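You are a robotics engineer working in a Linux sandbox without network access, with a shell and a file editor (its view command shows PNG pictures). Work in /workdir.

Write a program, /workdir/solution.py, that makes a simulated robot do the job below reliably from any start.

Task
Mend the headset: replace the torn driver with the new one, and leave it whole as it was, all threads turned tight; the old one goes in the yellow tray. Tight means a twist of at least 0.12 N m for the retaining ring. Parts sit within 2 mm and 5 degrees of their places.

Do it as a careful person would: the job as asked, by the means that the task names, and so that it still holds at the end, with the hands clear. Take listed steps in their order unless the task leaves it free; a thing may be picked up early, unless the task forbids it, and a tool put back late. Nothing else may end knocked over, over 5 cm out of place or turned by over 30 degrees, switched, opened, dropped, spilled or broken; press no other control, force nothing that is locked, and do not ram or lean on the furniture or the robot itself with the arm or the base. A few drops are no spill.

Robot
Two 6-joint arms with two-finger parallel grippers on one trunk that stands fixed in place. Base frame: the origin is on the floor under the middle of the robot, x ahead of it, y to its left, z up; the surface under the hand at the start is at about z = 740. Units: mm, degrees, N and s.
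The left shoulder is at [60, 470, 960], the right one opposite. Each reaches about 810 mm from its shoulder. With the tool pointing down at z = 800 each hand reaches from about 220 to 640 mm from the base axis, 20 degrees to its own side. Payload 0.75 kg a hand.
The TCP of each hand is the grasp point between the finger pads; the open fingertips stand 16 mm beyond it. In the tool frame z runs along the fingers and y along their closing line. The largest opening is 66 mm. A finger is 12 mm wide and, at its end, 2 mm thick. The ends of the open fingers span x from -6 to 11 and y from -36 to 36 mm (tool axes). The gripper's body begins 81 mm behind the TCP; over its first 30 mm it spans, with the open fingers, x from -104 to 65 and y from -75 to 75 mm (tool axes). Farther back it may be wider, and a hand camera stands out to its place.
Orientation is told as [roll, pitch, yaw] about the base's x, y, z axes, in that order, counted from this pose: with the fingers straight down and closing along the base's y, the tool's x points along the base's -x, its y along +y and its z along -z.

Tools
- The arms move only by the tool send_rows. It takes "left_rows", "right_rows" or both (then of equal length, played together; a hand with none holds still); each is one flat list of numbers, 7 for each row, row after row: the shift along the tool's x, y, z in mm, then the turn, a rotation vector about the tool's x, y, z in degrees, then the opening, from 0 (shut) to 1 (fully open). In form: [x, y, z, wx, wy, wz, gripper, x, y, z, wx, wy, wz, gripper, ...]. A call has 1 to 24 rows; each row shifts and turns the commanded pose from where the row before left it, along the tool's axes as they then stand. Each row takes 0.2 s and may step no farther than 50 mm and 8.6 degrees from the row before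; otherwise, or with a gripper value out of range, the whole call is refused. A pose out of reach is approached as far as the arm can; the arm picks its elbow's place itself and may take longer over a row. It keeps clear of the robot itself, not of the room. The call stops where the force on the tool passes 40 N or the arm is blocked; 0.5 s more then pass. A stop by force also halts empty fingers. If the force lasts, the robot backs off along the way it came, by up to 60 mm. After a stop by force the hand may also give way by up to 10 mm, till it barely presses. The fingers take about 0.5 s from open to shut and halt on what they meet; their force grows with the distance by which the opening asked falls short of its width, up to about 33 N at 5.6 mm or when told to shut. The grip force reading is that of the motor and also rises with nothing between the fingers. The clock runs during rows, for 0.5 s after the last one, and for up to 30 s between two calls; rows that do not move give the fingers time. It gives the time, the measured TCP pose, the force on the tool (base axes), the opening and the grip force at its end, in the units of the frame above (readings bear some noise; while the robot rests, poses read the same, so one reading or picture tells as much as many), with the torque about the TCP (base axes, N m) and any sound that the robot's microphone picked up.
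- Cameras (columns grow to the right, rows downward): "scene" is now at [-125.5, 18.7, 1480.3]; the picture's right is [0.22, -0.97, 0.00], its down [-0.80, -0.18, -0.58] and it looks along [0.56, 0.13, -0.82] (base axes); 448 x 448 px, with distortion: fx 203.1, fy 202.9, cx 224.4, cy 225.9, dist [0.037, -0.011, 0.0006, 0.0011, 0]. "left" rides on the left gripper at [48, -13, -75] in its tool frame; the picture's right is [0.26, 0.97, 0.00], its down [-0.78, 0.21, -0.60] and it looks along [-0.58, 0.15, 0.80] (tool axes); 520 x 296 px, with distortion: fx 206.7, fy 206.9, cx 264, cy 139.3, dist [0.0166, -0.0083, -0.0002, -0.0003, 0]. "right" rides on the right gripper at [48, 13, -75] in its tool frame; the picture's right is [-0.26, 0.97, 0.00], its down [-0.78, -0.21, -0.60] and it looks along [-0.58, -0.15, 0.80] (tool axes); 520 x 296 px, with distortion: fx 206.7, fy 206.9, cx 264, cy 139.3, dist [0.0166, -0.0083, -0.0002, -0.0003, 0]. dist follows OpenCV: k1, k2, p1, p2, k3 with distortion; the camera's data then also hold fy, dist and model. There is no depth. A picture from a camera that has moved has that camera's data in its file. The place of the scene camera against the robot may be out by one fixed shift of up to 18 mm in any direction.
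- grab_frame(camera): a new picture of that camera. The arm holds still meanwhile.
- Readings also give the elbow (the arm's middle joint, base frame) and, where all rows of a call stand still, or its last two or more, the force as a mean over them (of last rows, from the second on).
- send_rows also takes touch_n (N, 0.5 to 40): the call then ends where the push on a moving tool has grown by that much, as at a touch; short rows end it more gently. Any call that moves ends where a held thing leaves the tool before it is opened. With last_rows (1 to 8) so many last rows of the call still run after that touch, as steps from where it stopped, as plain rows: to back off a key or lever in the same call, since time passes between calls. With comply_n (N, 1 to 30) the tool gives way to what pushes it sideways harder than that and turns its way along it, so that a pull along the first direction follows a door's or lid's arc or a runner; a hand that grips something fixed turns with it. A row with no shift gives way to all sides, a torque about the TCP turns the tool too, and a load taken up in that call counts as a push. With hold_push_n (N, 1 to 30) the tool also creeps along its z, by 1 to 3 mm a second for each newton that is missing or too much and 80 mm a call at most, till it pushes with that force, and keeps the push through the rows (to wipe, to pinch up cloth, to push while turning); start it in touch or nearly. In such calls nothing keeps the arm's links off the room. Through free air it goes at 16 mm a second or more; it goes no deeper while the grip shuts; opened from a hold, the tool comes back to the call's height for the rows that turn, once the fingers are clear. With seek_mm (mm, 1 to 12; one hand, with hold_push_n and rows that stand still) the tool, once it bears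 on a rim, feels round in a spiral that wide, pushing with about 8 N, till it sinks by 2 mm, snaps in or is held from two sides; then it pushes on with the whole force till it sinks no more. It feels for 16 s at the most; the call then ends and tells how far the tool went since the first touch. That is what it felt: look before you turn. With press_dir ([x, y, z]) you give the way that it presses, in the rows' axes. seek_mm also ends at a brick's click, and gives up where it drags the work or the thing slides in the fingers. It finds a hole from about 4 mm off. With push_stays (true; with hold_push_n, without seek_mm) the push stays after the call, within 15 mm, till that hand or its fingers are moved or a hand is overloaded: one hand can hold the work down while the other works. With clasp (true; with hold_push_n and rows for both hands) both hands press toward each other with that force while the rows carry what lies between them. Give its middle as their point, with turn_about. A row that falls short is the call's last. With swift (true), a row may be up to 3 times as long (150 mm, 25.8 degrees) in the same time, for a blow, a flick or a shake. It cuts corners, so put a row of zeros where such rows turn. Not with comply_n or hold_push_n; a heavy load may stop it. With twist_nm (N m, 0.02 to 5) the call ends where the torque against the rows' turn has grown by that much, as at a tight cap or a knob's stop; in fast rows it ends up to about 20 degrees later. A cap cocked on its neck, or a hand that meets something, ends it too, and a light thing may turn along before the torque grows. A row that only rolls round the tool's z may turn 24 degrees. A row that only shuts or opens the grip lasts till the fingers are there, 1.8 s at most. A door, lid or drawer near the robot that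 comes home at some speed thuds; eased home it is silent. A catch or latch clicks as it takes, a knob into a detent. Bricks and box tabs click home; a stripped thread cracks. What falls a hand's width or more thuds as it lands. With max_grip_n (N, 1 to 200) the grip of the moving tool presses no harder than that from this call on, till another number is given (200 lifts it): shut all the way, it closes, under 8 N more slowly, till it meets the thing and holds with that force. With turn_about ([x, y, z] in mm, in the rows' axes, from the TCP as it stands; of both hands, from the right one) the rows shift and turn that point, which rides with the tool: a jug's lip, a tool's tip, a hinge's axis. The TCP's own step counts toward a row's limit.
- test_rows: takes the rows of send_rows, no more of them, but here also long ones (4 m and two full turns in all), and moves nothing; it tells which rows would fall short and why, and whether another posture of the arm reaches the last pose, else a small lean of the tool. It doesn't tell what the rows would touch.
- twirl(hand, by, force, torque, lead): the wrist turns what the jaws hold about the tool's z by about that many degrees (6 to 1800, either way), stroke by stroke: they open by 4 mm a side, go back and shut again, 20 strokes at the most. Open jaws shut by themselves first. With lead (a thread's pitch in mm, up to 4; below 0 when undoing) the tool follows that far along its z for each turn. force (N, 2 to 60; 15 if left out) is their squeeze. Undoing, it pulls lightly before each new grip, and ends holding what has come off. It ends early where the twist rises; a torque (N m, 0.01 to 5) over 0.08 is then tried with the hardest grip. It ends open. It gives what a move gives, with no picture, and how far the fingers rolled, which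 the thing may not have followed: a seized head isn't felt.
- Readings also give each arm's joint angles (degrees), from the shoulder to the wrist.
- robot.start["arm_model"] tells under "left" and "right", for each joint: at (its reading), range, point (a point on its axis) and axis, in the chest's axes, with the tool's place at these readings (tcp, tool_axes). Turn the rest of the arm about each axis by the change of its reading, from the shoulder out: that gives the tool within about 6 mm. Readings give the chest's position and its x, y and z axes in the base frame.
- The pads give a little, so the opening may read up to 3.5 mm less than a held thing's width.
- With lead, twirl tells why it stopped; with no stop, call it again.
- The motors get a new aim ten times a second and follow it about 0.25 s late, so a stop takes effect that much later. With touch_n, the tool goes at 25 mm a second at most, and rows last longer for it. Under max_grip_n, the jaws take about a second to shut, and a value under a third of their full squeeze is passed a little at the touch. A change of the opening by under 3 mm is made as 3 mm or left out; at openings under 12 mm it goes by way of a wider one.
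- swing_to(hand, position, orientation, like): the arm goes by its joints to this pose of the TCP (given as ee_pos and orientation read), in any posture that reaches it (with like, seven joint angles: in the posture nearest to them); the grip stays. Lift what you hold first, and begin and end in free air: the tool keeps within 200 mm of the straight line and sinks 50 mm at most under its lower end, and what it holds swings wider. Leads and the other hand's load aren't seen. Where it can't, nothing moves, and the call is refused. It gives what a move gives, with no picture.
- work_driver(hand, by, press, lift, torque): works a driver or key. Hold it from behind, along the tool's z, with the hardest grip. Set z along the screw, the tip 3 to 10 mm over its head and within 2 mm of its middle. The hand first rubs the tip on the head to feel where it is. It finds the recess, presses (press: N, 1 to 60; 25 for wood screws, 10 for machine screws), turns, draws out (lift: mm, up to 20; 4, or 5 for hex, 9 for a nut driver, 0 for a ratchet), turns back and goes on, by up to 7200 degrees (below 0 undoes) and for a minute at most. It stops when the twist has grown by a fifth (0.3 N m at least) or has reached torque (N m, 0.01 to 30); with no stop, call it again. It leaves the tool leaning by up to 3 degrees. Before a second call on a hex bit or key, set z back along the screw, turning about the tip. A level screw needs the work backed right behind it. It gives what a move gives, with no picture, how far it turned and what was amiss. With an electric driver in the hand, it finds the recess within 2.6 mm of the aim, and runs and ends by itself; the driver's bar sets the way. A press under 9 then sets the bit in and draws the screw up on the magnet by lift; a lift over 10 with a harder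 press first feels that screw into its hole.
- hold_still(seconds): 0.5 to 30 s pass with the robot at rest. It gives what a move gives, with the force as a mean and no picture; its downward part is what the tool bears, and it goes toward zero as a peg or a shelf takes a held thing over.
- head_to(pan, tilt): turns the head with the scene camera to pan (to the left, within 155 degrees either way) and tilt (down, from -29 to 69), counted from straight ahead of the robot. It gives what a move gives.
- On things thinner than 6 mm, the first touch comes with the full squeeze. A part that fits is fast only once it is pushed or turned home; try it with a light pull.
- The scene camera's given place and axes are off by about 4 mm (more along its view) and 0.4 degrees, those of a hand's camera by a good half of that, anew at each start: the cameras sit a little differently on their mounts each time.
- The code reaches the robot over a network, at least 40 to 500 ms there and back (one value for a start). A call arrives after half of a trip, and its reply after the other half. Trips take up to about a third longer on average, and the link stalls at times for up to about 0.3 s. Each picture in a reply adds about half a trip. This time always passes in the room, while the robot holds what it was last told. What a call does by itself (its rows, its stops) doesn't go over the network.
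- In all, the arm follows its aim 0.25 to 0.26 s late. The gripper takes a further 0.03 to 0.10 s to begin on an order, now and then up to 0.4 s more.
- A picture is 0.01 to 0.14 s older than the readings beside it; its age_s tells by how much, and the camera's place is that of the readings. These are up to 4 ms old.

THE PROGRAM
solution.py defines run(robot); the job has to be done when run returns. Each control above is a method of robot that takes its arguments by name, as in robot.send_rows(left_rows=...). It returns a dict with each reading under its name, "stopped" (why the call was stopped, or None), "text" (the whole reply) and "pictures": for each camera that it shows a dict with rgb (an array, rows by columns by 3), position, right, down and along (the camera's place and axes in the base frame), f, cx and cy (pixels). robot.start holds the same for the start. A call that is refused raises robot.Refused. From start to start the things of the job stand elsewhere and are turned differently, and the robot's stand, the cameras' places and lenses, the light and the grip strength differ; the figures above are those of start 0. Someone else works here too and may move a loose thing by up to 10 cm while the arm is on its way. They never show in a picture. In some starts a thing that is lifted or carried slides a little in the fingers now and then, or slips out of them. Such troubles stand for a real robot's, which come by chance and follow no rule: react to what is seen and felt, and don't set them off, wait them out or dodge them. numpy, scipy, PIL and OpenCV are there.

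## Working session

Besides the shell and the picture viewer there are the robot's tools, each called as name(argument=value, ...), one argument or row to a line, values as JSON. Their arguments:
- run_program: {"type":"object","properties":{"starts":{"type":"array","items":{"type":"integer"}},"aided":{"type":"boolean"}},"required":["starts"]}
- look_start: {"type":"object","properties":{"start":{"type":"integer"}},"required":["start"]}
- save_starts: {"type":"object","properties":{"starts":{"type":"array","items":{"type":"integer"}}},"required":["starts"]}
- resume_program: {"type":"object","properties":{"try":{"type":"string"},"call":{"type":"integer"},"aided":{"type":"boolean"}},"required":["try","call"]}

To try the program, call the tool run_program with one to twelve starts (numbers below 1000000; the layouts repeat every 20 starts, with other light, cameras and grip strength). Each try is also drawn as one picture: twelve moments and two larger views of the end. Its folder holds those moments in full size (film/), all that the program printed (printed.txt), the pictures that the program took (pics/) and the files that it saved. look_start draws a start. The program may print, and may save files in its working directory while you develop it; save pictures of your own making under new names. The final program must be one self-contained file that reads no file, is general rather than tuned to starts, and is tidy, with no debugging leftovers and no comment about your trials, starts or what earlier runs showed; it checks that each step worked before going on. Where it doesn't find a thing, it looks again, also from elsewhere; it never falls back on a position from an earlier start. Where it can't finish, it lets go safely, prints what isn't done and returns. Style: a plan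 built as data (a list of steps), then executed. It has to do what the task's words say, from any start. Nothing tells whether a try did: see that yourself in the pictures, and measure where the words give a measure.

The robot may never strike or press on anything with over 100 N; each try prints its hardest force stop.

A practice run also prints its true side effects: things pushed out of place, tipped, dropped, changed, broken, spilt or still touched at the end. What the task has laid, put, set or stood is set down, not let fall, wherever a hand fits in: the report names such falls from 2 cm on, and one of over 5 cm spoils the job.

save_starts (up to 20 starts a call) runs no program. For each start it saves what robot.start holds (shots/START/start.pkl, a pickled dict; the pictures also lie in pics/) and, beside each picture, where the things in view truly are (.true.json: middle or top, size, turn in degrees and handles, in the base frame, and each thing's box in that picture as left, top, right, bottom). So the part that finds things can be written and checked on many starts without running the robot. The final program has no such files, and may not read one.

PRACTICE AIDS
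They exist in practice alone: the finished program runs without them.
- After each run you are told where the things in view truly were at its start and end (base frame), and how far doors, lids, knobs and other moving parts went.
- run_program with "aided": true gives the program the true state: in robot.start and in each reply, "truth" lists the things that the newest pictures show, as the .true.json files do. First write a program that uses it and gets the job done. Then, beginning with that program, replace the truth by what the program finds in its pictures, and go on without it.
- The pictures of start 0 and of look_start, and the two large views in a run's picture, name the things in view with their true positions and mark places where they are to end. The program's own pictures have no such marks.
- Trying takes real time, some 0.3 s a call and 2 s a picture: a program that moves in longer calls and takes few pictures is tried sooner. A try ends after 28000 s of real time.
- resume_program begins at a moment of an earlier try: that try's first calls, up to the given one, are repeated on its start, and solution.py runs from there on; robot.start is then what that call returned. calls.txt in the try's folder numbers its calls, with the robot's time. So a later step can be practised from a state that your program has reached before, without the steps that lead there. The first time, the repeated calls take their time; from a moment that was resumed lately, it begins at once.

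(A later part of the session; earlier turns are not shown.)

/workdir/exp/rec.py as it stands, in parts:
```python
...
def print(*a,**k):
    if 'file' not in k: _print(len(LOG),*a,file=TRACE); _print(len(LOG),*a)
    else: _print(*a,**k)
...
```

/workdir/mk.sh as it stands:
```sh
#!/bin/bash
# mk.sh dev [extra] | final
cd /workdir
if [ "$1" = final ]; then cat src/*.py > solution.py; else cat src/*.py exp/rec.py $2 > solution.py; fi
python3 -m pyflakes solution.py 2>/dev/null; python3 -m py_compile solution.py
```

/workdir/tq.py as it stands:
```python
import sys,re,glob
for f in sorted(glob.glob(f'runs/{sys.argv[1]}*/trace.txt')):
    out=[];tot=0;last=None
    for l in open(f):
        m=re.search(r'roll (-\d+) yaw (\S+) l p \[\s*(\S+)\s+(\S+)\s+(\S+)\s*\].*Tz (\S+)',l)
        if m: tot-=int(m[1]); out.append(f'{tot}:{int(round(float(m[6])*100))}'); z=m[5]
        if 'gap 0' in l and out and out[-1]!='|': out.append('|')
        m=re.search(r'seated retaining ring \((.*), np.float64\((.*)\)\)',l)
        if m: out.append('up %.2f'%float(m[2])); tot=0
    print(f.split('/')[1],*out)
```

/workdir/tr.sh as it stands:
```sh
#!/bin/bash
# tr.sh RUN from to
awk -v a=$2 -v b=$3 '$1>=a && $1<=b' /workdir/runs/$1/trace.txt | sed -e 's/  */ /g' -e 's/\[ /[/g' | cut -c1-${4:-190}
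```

```bash
cd /workdir && python3 tq.py 027; ./tr.sh 027_start121 100 130 175 | grep -v "  move"; ./tr.sh 027_start121 395 432 175 | grep -v " move"
```

```text
027_start102 18:9 36:12 54:17 69:12 87:16 102:11 111:16 | 125:7 143:9 161:16 176:26 183:31 185:78 up 0.17 |
027_start103 18:7 36:14 52:16 70:8 88:15 106:15 110:6 | 128:16 143:13 160:21 171:26 178:36 180:35 182:38 184:35 186:74 up 0.71 |
027_start121 18:8 36:8 54:8 72:12 90:12 108:12 111:13 | 127:17 140:14 155:18 167:27 173:32 175:29 179:35 181:36 183:33 185:39 187:54 up 0.54 |
100 roll 5 yaw 67.5 l p [449.9 29.9 786.4] tilt 0.1 lag [-0.22 -0.73 0.19 -0.29 -0.2 1.04] F [-3.9 3.5 4.8] Tz -0.12 gap 50.4
101 roll 5 yaw 72.8 l p [450. 29.8 786.4] tilt 0.2 lag [-0.21 -1.01 0.74 -0.33 -0.63 0.75] F [2. -4.5 8.7] Tz -0.11 gap 50.4
101 BEFORE 2:-36 3:-34 6:-34 8:-36 9:-31 11:-31 13:-27 15:-23 17:-24 20:-22 21:-20 24:-19 26:-18 27:-18 33:-14 38:-14 43:-18 48:-12 53:-13 58:-15 63:-11 68:-11
103 move l to [450. 30. 807.] err [1.3 -0.9 -1.2]
104 move l to [452. 29. 830.] err [0.8 -0.3 -0.1]
105 move l to [270. 200. 955.] err [2.5 0.6 -0.9]
108 look l [271.3 201.8 954. ] new[469,218,754]/-112/0 reta[448,25,772]/-30/0 ear[375,341,753]/-97/0 torn[448,25,767]/-98/0
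108 spot [350. 235. 740.] cup [450.04 29.87 0. ]
109 push 18.0 err [0.32 -0.82 0.3 ] r p [453.8 -80.2 802.7] tilt 42.6 lag [0.11 2.07 1.86 -1.78 -1.18 -0.61] F [-1.7 0. 25.3] Tz -0.06 gap 0.0
110 move l to [450. 30. 830.] err [-2.6 0.3 -2.2]
113 look l [449.5 29.8 828.6] new[469,218,754]/-112/0 reta[448,25,772]/-30/0 ear[375,341,753]/-97/0 torn[448,26,767]/-98/0
113 sight cup_face 191 0.99 [449.73 30.34 764.93] [-0. 0.4]
114 move l to [450. 30. 808.] err [-1. -0.3 0.7]
117 settle 3 calls, err [-0.16 0.56 -0.16]
118 move l to [450. 30. 788.] err [-0.9 0.3 -3.1]
126 settle 8 calls, err [-0.32 0.49 -2.58]
127 gap 0 l p [450.2 30.2 782.2] tilt 0.1 lag [-0.15 -1.45 0.33 -0.14 -0.18 0.03] F [-0.8 0.6 0.8] Tz 0.06 gap 57.2
127 trouble (unscrew the retaining ring): the fingers missed the retaining ring
129 move l to [450. 30. 802.] err [1.2 -0.2 1.2]
130 push 18.0 err [0.32 -0.72 0.3 ] r p [453.8 -80.1 802.7] tilt 42.6 lag [0.09 2.06 1.88 -1.77 -1.18 -0.39] F [-0.3 -0.1 26.2] Tz -0.07 gap 0.0
396 settle 4 calls, err [-0.5 0.62 -1.15]
397 gap 0 l p [445.1 29.5 786.2] tilt 0.3 lag [-1.34 -2.92 0.04 -0.72 -0.52 0.14] F [-7.8 4.6 -3.4] Tz 0.11 gap 50.4
398 roll -16 yaw 84.0 l p [445.2 29.3 786. ] tilt 0.2 lag [-1.36 -2.88 -0.06 -0.67 -0.37 -0.35] F [2.3 -7.8 -3. ] Tz 0.17 gap 50.4
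399 roll -13 yaw 71.2 l p [445. 29.3 785.7] tilt 0.2 lag [-1.36 -2.69 -0.47 -0.71 -0.03 -0.12] F [10.4 -17.1 0.1] Tz 0.14 gap 50.4
400 roll -15 yaw 56.9 l p [444.9 29.5 785.4] tilt 0.3 lag [-1.36 -2.78 -0.33 -0.72 -0.2 -0.36] F [8.6 -14.8 0.8] Tz 0.18 gap 50.4
401 roll -12 yaw 45.1 l p [445. 29.9 785.4] tilt 0.2 lag [-1.34 -2.63 -0.61 -0.67 -0.03 -0.63] F [-5.9 1.3 -1.8] Tz 0.27 gap 50.4
402 roll -6 yaw 39.3 l p [446.3 29.9 785.5] tilt 0.1 lag [-1.24 -2.64 -0.56 -0.69 0.16 -0.55] F [8. -12.4 -0.9] Tz 0.32 gap 50.4
403 roll -2 yaw 37.0 l p [446.3 30. 785.5] tilt 0.1 lag [-1.26 -2.56 -0.72 -0.61 0.27 -0.28] F [0.2 -4.9 -2.5] Tz 0.29 gap 50.4
404 roll -4 yaw 33.7 l p [446.3 30.2 785.5] tilt 0.1 lag [-1.24 -2.62 -0.58 -0.63 0.11 -0.56] F [-8.3 4.7 -2.8] Tz 0.35 gap 50.4
405 roll -2 yaw 31.6 l p [446.4 30.3 785.5] tilt 0.1 lag [-1.21 -2.57 -0.69 -0.66 0.2 -0.43] F [-7.4 3.9 -3.9] Tz 0.36 gap 50.4
406 roll -2 yaw 29.5 l p [446.4 30.5 785.5] tilt 0.1 lag [-1.2 -2.59 -0.64 -0.66 0.11 -0.32] F [-16.3 13.2 -5.4] Tz 0.33 gap 50.4
407 roll -2 yaw 27.7 l p [446.4 30.6 785.7] tilt 0.1 lag [-1.19 -2.62 -0.55 -0.67 -0.01 -0.51] F [-16.2 14.1 -4.8] Tz 0.39 gap 50.4
408 roll -2 yaw 26.2 l p [446.6 30.4 785.8] tilt 0.1 lag [-1.18 -2.65 -0.47 -0.7 -0.01 -0.99] F [-6.7 2.7 -4. ] Tz 0.54 gap 50.2
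414 look l [449.4 30.4 830.8] new[449,27,767]/165/0 reta[448,27,771]/76/0 ear[375,341,753]/-97/0 torn[518,-297,752]/-102/0
414 sight cup_face 190 0.98 [450.64 32.07 764.8 ] [-0.1 0.4]
414 sight ring 109 0.97 [450.44 32.06 778.74] [-0.8 0.1]
414 seated retaining ring (0.2015564368634788, np.float64(0.5424475579862928))
414 done: screw the retaining ring tight
415 push 18.0 err [-0.11 1.46 -0.04] r p [452.5 -78. 802.7] tilt 42.7 lag [-0.52 2.08 1.59 -2.31 -0.47 -0.18] F [-0.6 2.2 23.3] Tz -0.23 gap 0.0
418 look l [452.1 32.6 830.1] new[449,27,767]/165/0 reta[448,27,771]/76/0 ear[375,341,753]/-97/0 torn[518,-297,752]/-102/0
418 sight cup_face 191 0.97 [450.28 32.04 764.99] [-0. 0.5]
421 settle 2 calls, err [0.86 -0.83 1.24]
428 settle 6 calls, err [0.91 0.49 0.75]
429 gap 0 l p [451.3 31.8 787.4] tilt 0.2 lag [-0.16 -2.99 0.53 -0. -0.63 0.67] F [12.1 -15. -0.5] Tz -0.09 gap 51.1
430 roll 2 yaw 6.5 l p [451.2 31.9 787.4] tilt 0.2 lag [-0.17 -2.87 0.3 0.01 -0.47 1.17] F [8.2 -9.7 0.4] Tz -0.31 gap 51.1
431 roll 2 yaw 8.7 l p [451.2 31.9 787.4] tilt 0.2 lag [-0.19 -2.89 0.33 0.08 -0.5 0.93] F [9.1 -10.4 -0.5] Tz -0.32 gap 51.1
432 roll 2 yaw 10.6 l p [451.2 31.9 787.5] tilt 0.2 lag [-0.17 -2.88 0.33 0.01 -0.5 1.06] F [7.3 -8.5 -0.5] Tz -0.28 gap 51.1
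```

```bash
cd /workdir && ./mk.sh final && md5sum solution.py solution_final26.py
```

```text
f2c3892077bf7fc407b81a3fdd49f11b  solution.py
f2c3892077bf7fc407b81a3fdd49f11b  solution_final26.py
```

run_program(
  starts=[212,213,214,215,216,217,218,219,1241,5064,77752,90331],
  aided=false,
)

```text
start 212: the program ran to its end; ended at 469 s after 341 calls; force stops 0; side effects: none; picture: runs/028_start212/film.png
truly, at the start (base frame, mm): studio headset middle [475.0, 87.0, 753.0], turned -79.0 degrees; new driver middle [456.0, 345.0, 754.0], turned 39.0 degrees; good driver middle [422.0, 14.0, 767.0], turned -79.0 degrees; retaining ring middle [398.0, 135.0, 771.0], turned -79.0 degrees; ear pad middle [398.0, 135.0, 777.0], turned -79.0 degrees; retaining ring middle [422.0, 14.0, 771.0], turned -79.0 degrees; ear pad middle [422.0, 14.0, 777.0], turned -79.0 degrees; torn driver middle [398.0, 135.0, 767.0], turned -79.0 degrees; scrap top [445.0, -167.0, 744.0], turned -121.0 degrees; yellow tray middle [445.0, -167.0, 754.0], turned -121.0 degrees; blue spares tray middle [477.0, 306.0, 745.0], turned -86.0 degrees
truly, at the end (base frame, mm): studio headset middle [475.0, 88.0, 753.0], turned -79.0 degrees; new driver middle [397.0, 136.0, 767.0], turned -42.0 degrees; good driver middle [420.0, 14.0, 767.0], turned -79.0 degrees; retaining ring middle [398.0, 136.0, 771.0], turned -55.0 degrees; ear pad middle [398.0, 136.0, 777.0], turned -80.0 degrees; retaining ring middle [420.0, 14.0, 771.0], turned -79.0 degrees; ear pad middle [420.0, 14.0, 777.0], turned -79.0 degrees; torn driver middle [444.0, -165.0, 752.0], turned -109.0 degrees; scrap top [445.0, -167.0, 744.0], turned -121.0 degrees; blue spares tray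 middle [477.0, 306.0, 745.0], turned -86.0 degrees; orange plug middle [351.0, -571.0, 746.0], turned 0.0 degrees; yellow tray middle [445.0, -167.0, 754.0], turned -121.0 degrees; orange plug middle [391.0, -571.0, 746.0], turned 0.0 degrees; red plug middle [425.0, -571.0, 746.0], turned 0.0 degrees; red plug middle [465.0, -571.0, 746.0], turned 0.0 degrees; yellow plug middle [499.0, -571.0, 746.0], turned 0.0 degrees
done: find the headset and the trays
done: calibrate the working arm
done: calibrate the helping arm
done: pull off the ear pad
done: unscrew the retaining ring
done: take out the torn driver
done: put the torn driver in the yellow tray
done: seat the new driver
done: screw the retaining ring tight
done: press the ear pad on
done: take the hands away
the headset is mended

start 213: the program ran to its end; ended at 455 s after 331 calls; force stops 0; side effects: none; picture: runs/028_start213/film.png
truly, at the start (base frame, mm): studio headset middle [426.0, 77.0, 753.0], turned -84.0 degrees; new driver middle [481.0, 341.0, 754.0], turned -178.0 degrees; good driver middle [365.0, 9.0, 767.0], turned -84.0 degrees; retaining ring middle [353.0, 132.0, 771.0], turned -84.0 degrees; ear pad middle [353.0, 132.0, 777.0], turned -84.0 degrees; retaining ring middle [365.0, 9.0, 771.0], turned -84.0 degrees; ear pad middle [365.0, 9.0, 777.0], turned -84.0 degrees; torn driver middle [353.0, 132.0, 767.0], turned -84.0 degrees; scrap top [485.0, -168.0, 744.0], turned -95.0 degrees; blue spares tray middle [512.0, 313.0, 745.0], turned -75.0 degrees; yellow tray middle [485.0, -168.0, 754.0], turned -95.0 degrees
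truly, at the end (base frame, mm): studio headset middle [427.0, 75.0, 753.0], turned -86.0 degrees; new driver middle [356.0, 132.0, 767.0], turned 101.0 degrees; good driver middle [365.0, 8.0, 767.0], turned -86.0 degrees; retaining ring middle [356.0, 132.0, 771.0], turned -48.0 degrees; ear pad middle [356.0, 132.0, 777.0], turned -84.0 degrees; retaining ring middle [365.0, 8.0, 771.0], turned -86.0 degrees; ear pad middle [365.0, 8.0, 777.0], turned -86.0 degrees; torn driver middle [482.0, -167.0, 752.0], turned -89.0 degrees; scrap top [485.0, -168.0, 744.0], turned -95.0 degrees; blue spares tray middle [512.0, 313.0, 745.0], turned -75.0 degrees; orange plug middle [351.0, -571.0, 746.0], turned 0.0 degrees; orange plug middle [391.0, -571.0, 746.0], turned 0.0 degrees; yellow tray middle [485.0, -168.0, 754.0], turned -95.0 degrees; yellow plug middle [499.0, -571.0, 746.0], turned 0.0 degrees; yellow plug middle [539.0, -571.0, 746.0], turned 0.0 degrees; blue plug middle [573.0, -571.0, 746.0], turned 0.0 degrees
done: find the headset and the trays
done: calibrate the working arm
done: calibrate the helping arm
done: pull off the ear pad
done: unscrew the retaining ring
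done: take out the torn driver
done: put the torn driver in the yellow tray
done: seat the new driver
done: screw the retaining ring tight
done: press the ear pad on
done: take the hands away
the headset is mended

start 214: the program ran to its end; ended at 524 s after 343 calls; force stops 0; side effects: none; picture: runs/028_start214/film.png
truly, at the start (base frame, mm): studio headset middle [416.0, 179.0, 753.0], turned -105.0 degrees; new driver middle [444.0, 393.0, 754.0], turned -82.0 degrees; good driver middle [336.0, 136.0, 767.0], turned -105.0 degrees; retaining ring middle [367.0, 256.0, 771.0], turned -105.0 degrees; ear pad middle [367.0, 256.0, 777.0], turned -105.0 degrees; retaining ring middle [336.0, 136.0, 771.0], turned -105.0 degrees; ear pad middle [336.0, 136.0, 777.0], turned -105.0 degrees; torn driver middle [367.0, 256.0, 767.0], turned -105.0 degrees; scrap top [475.0, -85.0, 744.0], turned -125.0 degrees; yellow tray middle [475.0, -85.0, 754.0], turned -125.0 degrees; blue spares tray middle [458.0, 427.0, 745.0], turned -115.0 degrees; headset leaflet middle [723.0, 154.0, 873.0], turned -87.0 degrees
truly, at the end (base frame, mm): studio headset middle [412.0, 177.0, 753.0], turned -103.0 degrees; new driver middle [362.0, 253.0, 767.0], turned -163.0 degrees; good driver middle [333.0, 132.0, 767.0], turned -104.0 degrees; retaining ring middle [362.0, 253.0, 771.0], turned -67.0 degrees; ear pad middle [362.0, 253.0, 777.0], turned -105.0 degrees; retaining ring middle [333.0, 132.0, 771.0], turned -103.0 degrees; ear pad middle [333.0, 132.0, 777.0], turned -103.0 degrees; torn driver middle [472.0, -84.0, 752.0], turned -137.0 degrees; scrap top [475.0, -85.0, 744.0], turned -125.0 degrees; orange plug middle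 [301.0, -471.0, 746.0], turned 0.0 degrees; orange plug middle [341.0, -471.0, 746.0], turned 0.0 degrees; red plug middle [375.0, -471.0, 746.0], turned 0.0 degrees; red plug middle [415.0, -471.0, 746.0], turned 0.0 degrees; yellow plug middle [449.0, -471.0, 746.0], turned 0.0 degrees; blue spares tray middle [458.0, 427.0, 745.0], turned -115.0 degrees; yellow plug middle [489.0, -471.0, 746.0], turned 0.0 degrees
done: find the headset and the trays
done: calibrate the working arm
done: calibrate the helping arm
done: pull off the ear pad
done: unscrew the retaining ring
done: take out the torn driver
trouble (put the torn driver in the yellow tray): the torn driver is not where it was
done: put the torn driver in the yellow tray
done: seat the new driver
done: screw the retaining ring tight
done: press the ear pad on
done: take the hands away
the headset is mended

start 215: the program ran to its end; ended at 456 s after 344 calls; force stops 0; side effects: none; picture: runs/028_start215/film.png
truly, at the start (base frame, mm): studio headset middle [412.0, 112.0, 753.0], turned -105.0 degrees; new driver middle [445.0, 333.0, 754.0], turned 5.0 degrees; good driver middle [331.0, 69.0, 767.0], turned -105.0 degrees; retaining ring middle [363.0, 189.0, 771.0], turned -105.0 degrees; ear pad middle [363.0, 189.0, 777.0], turned -105.0 degrees; retaining ring middle [331.0, 69.0, 771.0], turned -105.0 degrees; ear pad middle [331.0, 69.0, 777.0], turned -105.0 degrees; torn driver middle [363.0, 189.0, 767.0], turned -105.0 degrees; scrap top [478.0, -130.0, 744.0], turned -75.0 degrees; blue spares tray middle [430.0, 364.0, 745.0], turned -56.0 degrees; yellow tray middle [478.0, -130.0, 754.0], turned -75.0 degrees
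truly, at the end (base frame, mm): studio headset middle [411.0, 113.0, 753.0], turned -104.0 degrees; new driver middle [361.0, 190.0, 767.0], turned -75.0 degrees; good driver middle [331.0, 69.0, 767.0], turned -104.0 degrees; retaining ring middle [361.0, 189.0, 771.0], turned -67.0 degrees; ear pad middle [361.0, 189.0, 777.0], turned -105.0 degrees; retaining ring middle [331.0, 69.0, 771.0], turned -104.0 degrees; ear pad middle [331.0, 69.0, 777.0], turned -104.0 degrees; torn driver middle [477.0, -131.0, 752.0], turned -90.0 degrees; scrap top [478.0, -130.0, 744.0], turned -75.0 degrees; blue spares tray middle [430.0, 364.0, 745.0], turned -56.0 degrees; orange plug middle [301.0, -521.0, 746.0], turned 0.0 degrees; orange plug middle [341.0, -521.0, 746.0], turned 0.0 degrees; red plug middle [375.0, -521.0, 746.0], turned 0.0 degrees; red plug middle [415.0, -521.0, 746.0], turned 0.0 degrees; yellow plug middle [449.0, -521.0, 746.0], turned 0.0 degrees; yellow plug middle [489.0, -521.0, 746.0], turned 0.0 degrees
done: find the headset and the trays
done: calibrate the working arm
done: calibrate the helping arm
done: pull off the ear pad
done: unscrew the retaining ring
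done: take out the torn driver
done: put the torn driver in the yellow tray
done: seat the new driver
done: screw the retaining ring tight
done: press the ear pad on
done: take the hands away
the headset is mended

start 216: the program ran to its end; ended at 441 s after 331 calls; force stops 0; side effects: none; picture: runs/028_start216/film.png
truly, at the start (base frame, mm): studio headset middle [420.0, 104.0, 753.0], turned -78.0 degrees; new driver middle [411.0, 359.0, 754.0], turned -172.0 degrees; good driver middle [367.0, 29.0, 767.0], turned -78.0 degrees; retaining ring middle [342.0, 151.0, 771.0], turned -78.0 degrees; ear pad middle [342.0, 151.0, 777.0], turned -78.0 degrees; retaining ring middle [367.0, 29.0, 771.0], turned -78.0 degrees; ear pad middle [367.0, 29.0, 777.0], turned -78.0 degrees; torn driver middle [342.0, 151.0, 767.0], turned -78.0 degrees; scrap top [478.0, -126.0, 744.0], turned -72.0 degrees; blue spares tray middle [410.0, 390.0, 745.0], turned -115.0 degrees; yellow tray middle [478.0, -126.0, 754.0], turned -72.0 degrees; headset leaflet middle [758.0, 107.0, 873.0], turned -107.0 degrees
truly, at the end (base frame, mm): studio headset middle [420.0, 105.0, 753.0], turned -78.0 degrees; new driver middle [342.0, 152.0, 767.0], turned 108.0 degrees; good driver middle [367.0, 30.0, 767.0], turned -78.0 degrees; retaining ring middle [342.0, 151.0, 771.0], turned -39.0 degrees; ear pad middle [342.0, 151.0, 777.0], turned -80.0 degrees; retaining ring middle [367.0, 30.0, 771.0], turned -78.0 degrees; ear pad middle [367.0, 30.0, 777.0], turned -78.0 degrees; torn driver middle [476.0, -126.0, 752.0], turned -61.0 degrees; scrap top [479.0, -126.0, 744.0], turned -72.0 degrees; blue spares tray middle [410.0, 390.0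, 745.0], turned -115.0 degrees; orange plug middle [301.0, -521.0, 746.0], turned 0.0 degrees; orange plug middle [341.0, -521.0, 746.0], turned 0.0 degrees; red plug middle [375.0, -521.0, 746.0], turned 0.0 degrees; red plug middle [415.0, -521.0, 746.0], turned 0.0 degrees; yellow plug middle [449.0, -521.0, 746.0], turned 0.0 degrees; yellow plug middle [489.0, -521.0, 746.0], turned 0.0 degrees
done: find the headset and the trays
done: calibrate the working arm
done: calibrate the helping arm
done: pull off the ear pad
done: unscrew the retaining ring
done: take out the torn driver
done: put the torn driver in the yellow tray
done: seat the new driver
done: screw the retaining ring tight
done: press the ear pad on
done: take the hands away
the headset is mended

start 217: the program ran to its end; ended at 482 s after 341 calls; force stops 0; side effects: none; picture: runs/028_start217/film.png
truly, at the start (base frame, mm): studio headset middle [440.0, 66.0, 753.0], turned -78.0 degrees; new driver middle [511.0, 251.0, 754.0], turned 169.0 degrees; good driver middle [387.0, -9.0, 767.0], turned -78.0 degrees; retaining ring middle [361.0, 112.0, 771.0], turned -78.0 degrees; ear pad middle [361.0, 112.0, 777.0], turned -78.0 degrees; retaining ring middle [387.0, -9.0, 771.0], turned -78.0 degrees; ear pad middle [387.0, -9.0, 777.0], turned -78.0 degrees; torn driver middle [361.0, 112.0, 767.0], turned -78.0 degrees; scrap top [522.0, -200.0, 744.0], turned -66.0 degrees; blue spares tray middle [484.0, 286.0, 745.0], turned -76.0 degrees; yellow tray middle [522.0, -200.0, 754.0], turned -66.0 degrees
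truly, at the end (base frame, mm): studio headset middle [439.0, 65.0, 753.0], turned -78.0 degrees; new driver middle [360.0, 112.0, 767.0], turned 89.0 degrees; good driver middle [386.0, -10.0, 767.0], turned -78.0 degrees; retaining ring middle [360.0, 112.0, 771.0], turned -41.0 degrees; ear pad middle [360.0, 112.0, 777.0], turned -79.0 degrees; retaining ring middle [386.0, -10.0, 771.0], turned -78.0 degrees; ear pad middle [386.0, -10.0, 777.0], turned -78.0 degrees; torn driver middle [522.0, -200.0, 752.0], turned -53.0 degrees; scrap top [522.0, -200.0, 744.0], turned -66.0 degrees; blue spares tray middle [484.0, 286.0, 745.0], turned -76.0 degrees; orange plug middle [351.0, -571.0, 746.0], turned 0.0 degrees; orange plug middle [391.0, -571.0, 746.0], turned 0.0 degrees; red plug middle [425.0, -571.0, 746.0], turned 0.0 degrees; yellow tray middle [522.0, -200.0, 754.0], turned -66.0 degrees; red plug middle [465.0, -571.0, 746.0], turned 0.0 degrees; yellow plug middle [539.0, -571.0, 746.0], turned 0.0 degrees
done: find the headset and the trays
done: calibrate the working arm
done: calibrate the helping arm
done: pull off the ear pad
done: unscrew the retaining ring
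done: take out the torn driver
done: put the torn driver in the yellow tray
done: seat the new driver
done: screw the retaining ring tight
done: press the ear pad on
done: take the hands away
the headset is mended

start 218: the program ran to its end; ended at 502 s after 340 calls; force stops 0; side effects: none; picture: runs/028_start218/film.png
truly, at the start (base frame, mm): studio headset middle [396.0, 124.0, 753.0], turned -104.0 degrees; new driver middle [404.0, 320.0, 754.0], turned 62.0 degrees; good driver middle [316.0, 79.0, 767.0], turned -104.0 degrees; retaining ring middle [346.0, 200.0, 771.0], turned -104.0 degrees; ear pad middle [346.0, 200.0, 777.0], turned -104.0 degrees; retaining ring middle [316.0, 79.0, 771.0], turned -104.0 degrees; ear pad middle [316.0, 79.0, 777.0], turned -104.0 degrees; torn driver middle [346.0, 200.0, 767.0], turned -104.0 degrees; scrap top [398.0, -133.0, 744.0], turned -123.0 degrees; yellow tray middle [398.0, -133.0, 754.0], turned -123.0 degrees; blue spares tray middle [400.0, 367.0, 745.0], turned -104.0 degrees; headset leaflet middle [725.0, 133.0, 873.0], turned -96.0 degrees
truly, at the end (base frame, mm): studio headset middle [395.0, 124.0, 753.0], turned -103.0 degrees; new driver middle [343.0, 200.0, 767.0], turned -15.0 degrees; good driver middle [315.0, 79.0, 767.0], turned -103.0 degrees; retaining ring middle [343.0, 200.0, 771.0], turned -68.0 degrees; ear pad middle [343.0, 200.0, 777.0], turned -104.0 degrees; retaining ring middle [315.0, 79.0, 771.0], turned -103.0 degrees; ear pad middle [315.0, 79.0, 777.0], turned -103.0 degrees; torn driver middle [396.0, -129.0, 752.0], turned -137.0 degrees; scrap top [399.0, -133.0, 744.0], turned -123.0 degrees; blue spares tray middle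 [400.0, 367.0, 745.0], turned -104.0 degrees; orange plug middle [301.0, -521.0, 746.0], turned 0.0 degrees; orange plug middle [341.0, -521.0, 746.0], turned 0.0 degrees; red plug middle [375.0, -521.0, 746.0], turned 0.0 degrees; yellow tray middle [399.0, -133.0, 754.0], turned -123.0 degrees; yellow plug middle [449.0, -521.0, 746.0], turned 0.0 degrees; yellow plug middle [489.0, -521.0, 746.0], turned 0.0 degrees
done: find the headset and the trays
done: calibrate the working arm
done: calibrate the helping arm
done: pull off the ear pad
done: unscrew the retaining ring
done: take out the torn driver
done: put the torn driver in the yellow tray
done: seat the new driver
done: screw the retaining ring tight
done: press the ear pad on
done: take the hands away
the headset is mended

start 219: the program ran to its end; ended at 486 s after 347 calls; force stops 0; side effects: none; picture: runs/028_start219/film.png
truly, at the start (base frame, mm): studio headset middle [404.0, 65.0, 753.0], turned -99.0 degrees; new driver middle [350.0, 330.0, 754.0], turned -53.0 degrees; good driver middle [329.0, 13.0, 767.0], turned -99.0 degrees; retaining ring middle [347.0, 136.0, 771.0], turned -99.0 degrees; ear pad middle [347.0, 136.0, 777.0], turned -99.0 degrees; retaining ring middle [329.0, 13.0, 771.0], turned -99.0 degrees; ear pad middle [329.0, 13.0, 777.0], turned -99.0 degrees; torn driver middle [347.0, 136.0, 767.0], turned -99.0 degrees; scrap top [413.0, -169.0, 744.0], turned -75.0 degrees; blue spares tray middle [374.0, 295.0, 745.0], turned -82.0 degrees; headset leaflet middle [657.0, 108.0, 873.0], turned -87.0 degrees; yellow tray middle [413.0, -169.0, 754.0], turned -75.0 degrees
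truly, at the end (base frame, mm): studio headset middle [403.0, 64.0, 753.0], turned -98.0 degrees; new driver middle [347.0, 135.0, 767.0], turned -125.0 degrees; good driver middle [328.0, 13.0, 767.0], turned -99.0 degrees; retaining ring middle [346.0, 135.0, 771.0], turned -83.0 degrees; ear pad middle [346.0, 135.0, 777.0], turned -99.0 degrees; retaining ring middle [328.0, 13.0, 771.0], turned -98.0 degrees; ear pad middle [328.0, 13.0, 777.0], turned -98.0 degrees; torn driver middle [414.0, -169.0, 752.0], turned -83.0 degrees; scrap top [414.0, -168.0, 744.0], turned -75.0 degrees; blue spares tray middle [374.0, 295.0, 745.0], turned -82.0 degrees; orange plug middle [291.0, -571.0, 746.0], turned 0.0 degrees; orange plug middle [251.0, -571.0, 746.0], turned 0.0 degrees; red plug middle [325.0, -571.0, 746.0], turned 0.0 degrees; yellow tray middle [414.0, -168.0, 754.0], turned -75.0 degrees; red plug middle [365.0, -571.0, 746.0], turned 0.0 degrees; yellow plug middle [399.0, -571.0, 746.0], turned 0.0 degrees
done: find the headset and the trays
done: calibrate the working arm
done: calibrate the helping arm
done: pull off the ear pad
done: unscrew the retaining ring
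done: take out the torn driver
done: put the torn driver in the yellow tray
done: seat the new driver
done: screw the retaining ring tight
done: press the ear pad on
done: take the hands away
the headset is mended

start 1241: the program ran to its end; ended at 512 s after 382 calls; force stops 0; side effects: none; picture: runs/028_start1241/film.png
truly, at the start (base frame, mm): studio headset middle [506.0, -46.0, 753.0], turned -98.0 degrees; new driver middle [469.0, 218.0, 754.0], turned -112.0 degrees; good driver middle [431.0, -98.0, 767.0], turned -98.0 degrees; retaining ring middle [448.0, 25.0, 771.0], turned -98.0 degrees; ear pad middle [448.0, 25.0, 777.0], turned -98.0 degrees; retaining ring middle [431.0, -98.0, 771.0], turned -98.0 degrees; ear pad middle [431.0, -98.0, 777.0], turned -98.0 degrees; torn driver middle [448.0, 25.0, 767.0], turned -98.0 degrees; scrap top [523.0, -299.0, 744.0], turned -110.0 degrees; blue spares tray middle [469.0, 218.0, 745.0], turned -112.0 degrees; yellow tray middle [523.0, -299.0, 754.0], turned -110.0 degrees; headset leaflet middle [764.0, -36.0, 873.0], turned -89.0 degrees
truly, at the end (base frame, mm): studio headset middle [504.0, -47.0, 753.0], turned -97.0 degrees; new driver middle [444.0, 23.0, 767.0], turned 168.0 degrees; good driver middle [430.0, -100.0, 767.0], turned -97.0 degrees; retaining ring middle [444.0, 23.0, 771.0], turned -59.0 degrees; ear pad middle [444.0, 23.0, 777.0], turned -100.0 degrees; retaining ring middle [430.0, -100.0, 771.0], turned -97.0 degrees; ear pad middle [430.0, -100.0, 777.0], turned -97.0 degrees; torn driver middle [519.0, -297.0, 752.0], turned -119.0 degrees; scrap top [523.0, -299.0, 744.0], turned -110.0 degrees; blue spares tray middle [469.0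, 218.0, 745.0], turned -112.0 degrees; yellow tray middle [523.0, -299.0, 754.0], turned -110.0 degrees; orange plug middle [351.0, -671.0, 746.0], turned 0.0 degrees; orange plug middle [391.0, -671.0, 746.0], turned 0.0 degrees; red plug middle [425.0, -671.0, 746.0], turned 0.0 degrees; red plug middle [465.0, -671.0, 746.0], turned 0.0 degrees; yellow plug middle [499.0, -671.0, 746.0], turned 0.0 degrees
done: find the headset and the trays
done: calibrate the working arm
done: calibrate the helping arm
done: pull off the ear pad
done: unscrew the retaining ring
done: take out the torn driver
done: put the torn driver in the yellow tray
done: seat the new driver
done: screw the retaining ring tight
done: press the ear pad on
done: take the hands away
the headset is mended

start 5064: the program ran to its end; ended at 450 s after 334 calls; force stops 0; side effects: none; picture: runs/028_start5064/film.png
truly, at the start (base frame, mm): studio headset middle [414.0, -24.0, 753.0], turned -95.0 degrees; new driver middle [430.0, 236.0, 754.0], turned 58.0 degrees; good driver middle [341.0, -79.0, 767.0], turned -95.0 degrees; retaining ring middle [353.0, 44.0, 771.0], turned -95.0 degrees; ear pad middle [353.0, 44.0, 777.0], turned -95.0 degrees; retaining ring middle [341.0, -79.0, 771.0], turned -95.0 degrees; ear pad middle [341.0, -79.0, 777.0], turned -95.0 degrees; torn driver middle [353.0, 44.0, 767.0], turned -95.0 degrees; scrap top [476.0, -252.0, 744.0], turned -115.0 degrees; yellow tray middle [476.0, -252.0, 754.0], turned -115.0 degrees; blue spares tray middle [465.0, 226.0, 745.0], turned -119.0 degrees; headset leaflet middle [705.0, -60.0, 873.0], turned -84.0 degrees
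truly, at the end (base frame, mm): studio headset middle [413.0, -26.0, 753.0], turned -96.0 degrees; new driver middle [353.0, 42.0, 767.0], turned -22.0 degrees; good driver middle [341.0, -81.0, 767.0], turned -96.0 degrees; retaining ring middle [353.0, 42.0, 771.0], turned -59.0 degrees; ear pad middle [353.0, 42.0, 777.0], turned -97.0 degrees; retaining ring middle [341.0, -81.0, 771.0], turned -96.0 degrees; ear pad middle [341.0, -81.0, 777.0], turned -96.0 degrees; torn driver middle [476.0, -250.0, 752.0], turned -122.0 degrees; scrap top [477.0, -252.0, 744.0], turned -115.0 degrees; blue spares tray middle [464.0, 226.0, 745.0], turned -119.0 degrees; yellow tray middle [477.0, -252.0, 754.0], turned -115.0 degrees; orange plug middle [301.0, -671.0, 746.0], turned 0.0 degrees; orange plug middle [341.0, -671.0, 746.0], turned 0.0 degrees; red plug middle [375.0, -671.0, 746.0], turned 0.0 degrees; red plug middle [415.0, -671.0, 746.0], turned 0.0 degrees; yellow plug middle [449.0, -671.0, 746.0], turned 0.0 degrees
done: find the headset and the trays
done: calibrate the working arm
done: calibrate the helping arm
done: pull off the ear pad
done: unscrew the retaining ring
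done: take out the torn driver
done: put the torn driver in the yellow tray
done: seat the new driver
done: screw the retaining ring tight
done: press the ear pad on
done: take the hands away
the headset is mended

start 77752: the program ran to its end; ended at 505 s after 343 calls; force stops 0; side effects: none; picture: runs/028_start77752/film.png
truly, at the start (base frame, mm): studio headset middle [475.0, 87.0, 753.0], turned -79.0 degrees; new driver middle [456.0, 345.0, 754.0], turned 39.0 degrees; good driver middle [422.0, 14.0, 767.0], turned -79.0 degrees; retaining ring middle [398.0, 135.0, 771.0], turned -79.0 degrees; ear pad middle [398.0, 135.0, 777.0], turned -79.0 degrees; retaining ring middle [422.0, 14.0, 771.0], turned -79.0 degrees; ear pad middle [422.0, 14.0, 777.0], turned -79.0 degrees; torn driver middle [398.0, 135.0, 767.0], turned -79.0 degrees; scrap top [445.0, -167.0, 744.0], turned -121.0 degrees; yellow tray middle [445.0, -167.0, 754.0], turned -121.0 degrees; blue spares tray middle [477.0, 306.0, 745.0], turned -86.0 degrees
truly, at the end (base frame, mm): studio headset middle [475.0, 87.0, 753.0], turned -79.0 degrees; new driver middle [398.0, 136.0, 767.0], turned -42.0 degrees; good driver middle [421.0, 14.0, 767.0], turned -79.0 degrees; retaining ring middle [398.0, 136.0, 771.0], turned -56.0 degrees; ear pad middle [398.0, 136.0, 777.0], turned -81.0 degrees; retaining ring middle [421.0, 14.0, 771.0], turned -79.0 degrees; ear pad middle [421.0, 14.0, 777.0], turned -79.0 degrees; torn driver middle [441.0, -165.0, 752.0], turned -109.0 degrees; scrap top [445.0, -167.0, 744.0], turned -121.0 degrees; blue spares tray middle [477.0, 306.0, 745.0], turned -86.0 degrees; orange plug middle [351.0, -571.0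, 746.0], turned 0.0 degrees; yellow tray middle [445.0, -167.0, 754.0], turned -121.0 degrees; orange plug middle [391.0, -571.0, 746.0], turned 0.0 degrees; yellow plug middle [499.0, -571.0, 746.0], turned 0.0 degrees; yellow plug middle [539.0, -571.0, 746.0], turned 0.0 degrees; blue plug middle [573.0, -571.0, 746.0], turned 0.0 degrees
done: find the headset and the trays
done: calibrate the working arm
done: calibrate the helping arm
done: pull off the ear pad
done: unscrew the retaining ring
done: take out the torn driver
done: put the torn driver in the yellow tray
done: seat the new driver
done: screw the retaining ring tight
done: press the ear pad on
done: take the hands away
the headset is mended

start 90331: the program ran to its end; ended at 489 s after 350 calls; force stops 0; side effects: none; picture: runs/028_start90331/film.png
truly, at the start (base frame, mm): studio headset middle [389.0, 116.0, 753.0], turned -80.0 degrees; new driver middle [449.0, 377.0, 754.0], turned 78.0 degrees; good driver middle [334.0, 43.0, 767.0], turned -80.0 degrees; retaining ring middle [313.0, 166.0, 771.0], turned -80.0 degrees; ear pad middle [313.0, 166.0, 777.0], turned -80.0 degrees; retaining ring middle [334.0, 43.0, 771.0], turned -80.0 degrees; ear pad middle [334.0, 43.0, 777.0], turned -80.0 degrees; torn driver middle [313.0, 166.0, 767.0], turned -80.0 degrees; scrap top [428.0, -121.0, 744.0], turned -125.0 degrees; yellow tray middle [428.0, -121.0, 754.0], turned -125.0 degrees; blue spares tray middle [472.0, 348.0, 745.0], turned -101.0 degrees; headset leaflet middle [764.0, 98.0, 873.0], turned -78.0 degrees
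truly, at the end (base frame, mm): studio headset middle [388.0, 113.0, 753.0], turned -80.0 degrees; new driver middle [312.0, 163.0, 767.0], turned -2.0 degrees; good driver middle [333.0, 41.0, 767.0], turned -80.0 degrees; retaining ring middle [312.0, 163.0, 771.0], turned -43.0 degrees; ear pad middle [312.0, 163.0, 777.0], turned -83.0 degrees; retaining ring middle [333.0, 41.0, 771.0], turned -80.0 degrees; ear pad middle [333.0, 41.0, 777.0], turned -80.0 degrees; torn driver middle [426.0, -120.0, 752.0], turned -114.0 degrees; scrap top [428.0, -121.0, 744.0], turned -125.0 degrees; orange plug middle [301.0, -521.0, 746.0], turned 0.0 degrees; orange plug middle [341.0, -521.0, 746.0], turned 0.0 degrees; blue spares tray middle [472.0, 348.0, 745.0], turned -101.0 degrees; red plug middle [375.0, -521.0, 746.0], turned 0.0 degrees; red plug middle [415.0, -521.0, 746.0], turned 0.0 degrees; yellow plug middle [449.0, -521.0, 746.0], turned 0.0 degrees; yellow tray middle [428.0, -121.0, 754.0], turned -125.0 degrees
done: find the headset and the trays
done: calibrate the working arm
done: calibrate the helping arm
done: pull off the ear pad
done: unscrew the retaining ring
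done: take out the torn driver
done: put the torn driver in the yellow tray
done: seat the new driver
done: screw the retaining ring tight
done: press the ear pad on
done: take the hands away
the headset is mended
```

```bash
cd /workdir && ls runs/028_start214 runs/028_start214/film; ls runs/028_start214/pics | tr '\n' ' ' | cut -c1-900; echo; sed -n '1,3p;150,153p' runs/028_start214/calls.txt | cut -c1-220; echo; grep -ilE "thud|crack|left the tool|slipped" runs/026_*/*.txt runs/028_*/*.txt; grep -h trouble runs/026_*/printed.txt runs/028_*/printed.txt; md5sum solution.py
```

```text
runs/028_start214:
calls.txt
film
film.png
pics
printed.txt
solution.py

runs/028_start214/film:
00_0s.png
01_25s.png
02_51s.png
03_80s.png
04_105s.png
05_134s.png
06_170s.png
07_213s.png
08_266s.png
09_347s.png
10_432s.png
11_524s.png
000_left.json 000_left.png 000_right.json 000_right.png 000_scene.json 000_scene.png 005_left.json 005_left.png 008_left.json 008_left.png 012_left.json 012_left.png 016_left.json 016_left.png 023_right.json 023_right.png 026_right.json 026_right.png 030_right.json 030_right.png 035_right.json 035_right.png 039_left.json 039_left.png 043_right.json 043_right.png 055_left.json 055_left.png 069_left.json 069_left.png 079_left.json 079_left.png 084_left.json 084_left.png 110_left.json 110_left.png 123_left.json 123_left.png 127_left.json 127_left.png 147_left.json 147_left.png 158_right.json 158_right.png 161_right.json 161_right.png 164_right.json 164_right.png 168_right.json 168_right.png 175_right.json 175_right.png 180_right.json 180_right.png 184_right.json 184_right.png 187_right.json 187_right.png 193_right.json 193_right.png 204_right.json 204_right.png 207_right.json 207_right.png 

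1 2.8 s send_rows
2 4.8 s send_rows
3 6.2 s hold_still
150 239.6 s send_rows
151 240.9 s hold_still
152 242.3 s hold_still
153 242.6 s grab_frame

trouble (screw the retaining ring tight): the retaining ring is not where it was
trouble (press the ear pad on): the ear pad lies beside its place
trouble (put the torn driver in the yellow tray): the torn driver is not where it was
f2c3892077bf7fc407b81a3fdd49f11b  solution.py
```

```bash
cd /workdir && ls runs/026_start203/pics/*.png | xargs -n1 basename | tr '\n' ' '; echo; python3 - <<'E'
import cv2,numpy as np,glob
def L(p): return cv2.imread(p)
a=[L(f'runs/028_start214/pics/{n}_right.png') for n in ('158','161','164','168')]
a=[cv2.putText(i,t,(4,16),0,.55,(0,255,255),1) for i,t in zip(a,('214/158','214/161','214/164','214/168'))]
cv2.imwrite('v/a.png',np.vstack([np.hstack(a[:2]),np.hstack(a[2:])]))
im=L('runs/028_start90331/film.png'); print(im.shape)
h=im.shape[0]; cv2.imwrite('v/b.png',cv2.resize(im[int(h*.55):],None,fx=.7,fy=.7,interpolation=cv2.INTER_AREA))
E
```

```text
000_left.png 000_right.png 000_scene.png 005_left.png 008_left.png 012_left.png 016_left.png 022_right.png 026_right.png 029_right.png 033_right.png 036_left.png 040_right.png 050_left.png 072_left.png 084_left.png 090_left.png 114_left.png 127_left.png 130_left.png 134_left.png 137_left.png 140_left.png 160_left.png 171_right.png 174_right.png 177_right.png 182_right.png 196_right.png 199_right.png 208_right.png 212_left.png 217_right.png 229_left.png 232_left.png 235_left.png 240_left.png 249_left.png 257_left.png 267_left.png 271_left.png 275_left.png 279_left.png 287_left.png 291_left.png 294_left.png 298_left.png 313_left.png 319_left.png 361_left.png 365_left.png 369_left.png 374_left.png 385_left.png 396_left.png 408_left.png 
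(1000, 1280, 3)
```

View /workdir/v/a.png

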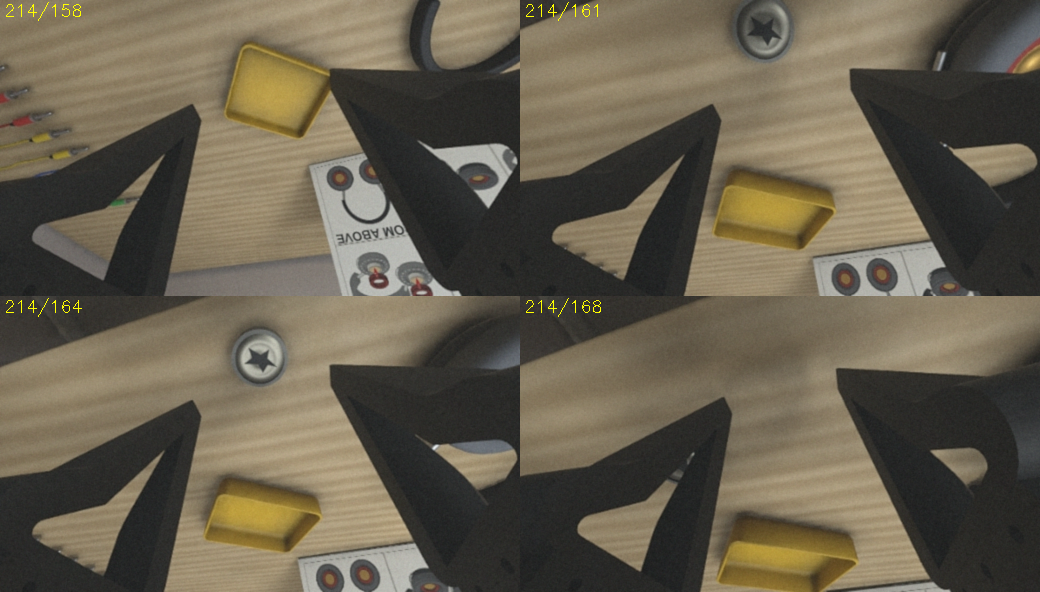

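View /workdir/v/b.png

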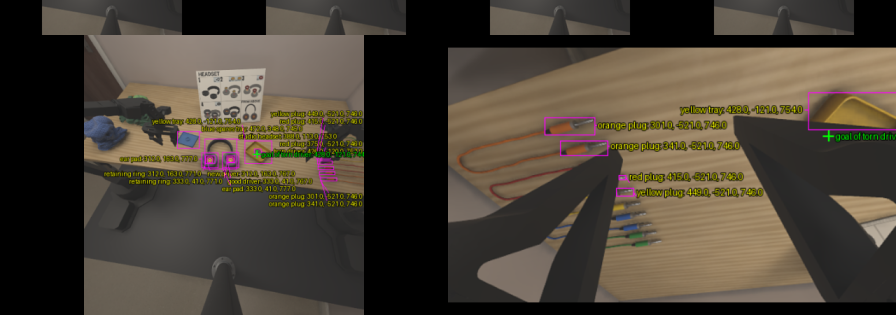

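```bash
cd /workdir && python3 - <<'E'
import cv2,numpy as np,glob
def L(p,t): return cv2.putText(cv2.imread(p),t,(4,16),0,.55,(0,255,255),1)
a=[L(f'runs/026_start203/pics/{n}_left.png','203/'+n) for n in ('275','279')]
for r in ('026_start204','028_start90331'):
    a.append(L(sorted(glob.glob(f'runs/{r}/pics/*_left.png'))[-1],r[4:]+' last look'))
cv2.imwrite('v/a.png',np.vstack([np.hstack(a[:2]),np.hstack(a[2:])]))
E
cmp solution.py runs/028_start90331/solution.py && echo same
```

```text
same
```

View /workdir/v/a.png

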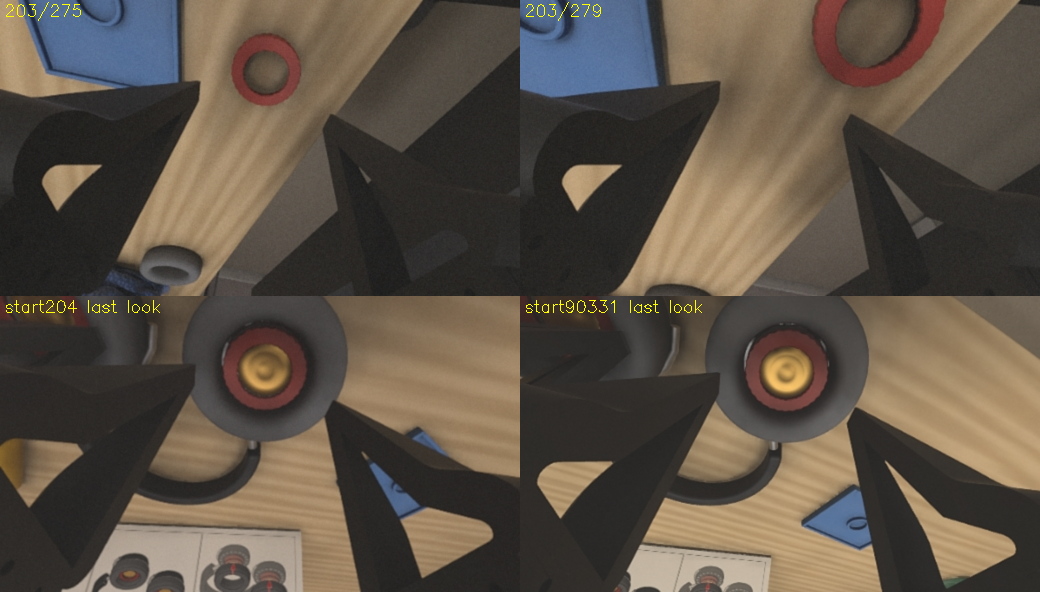

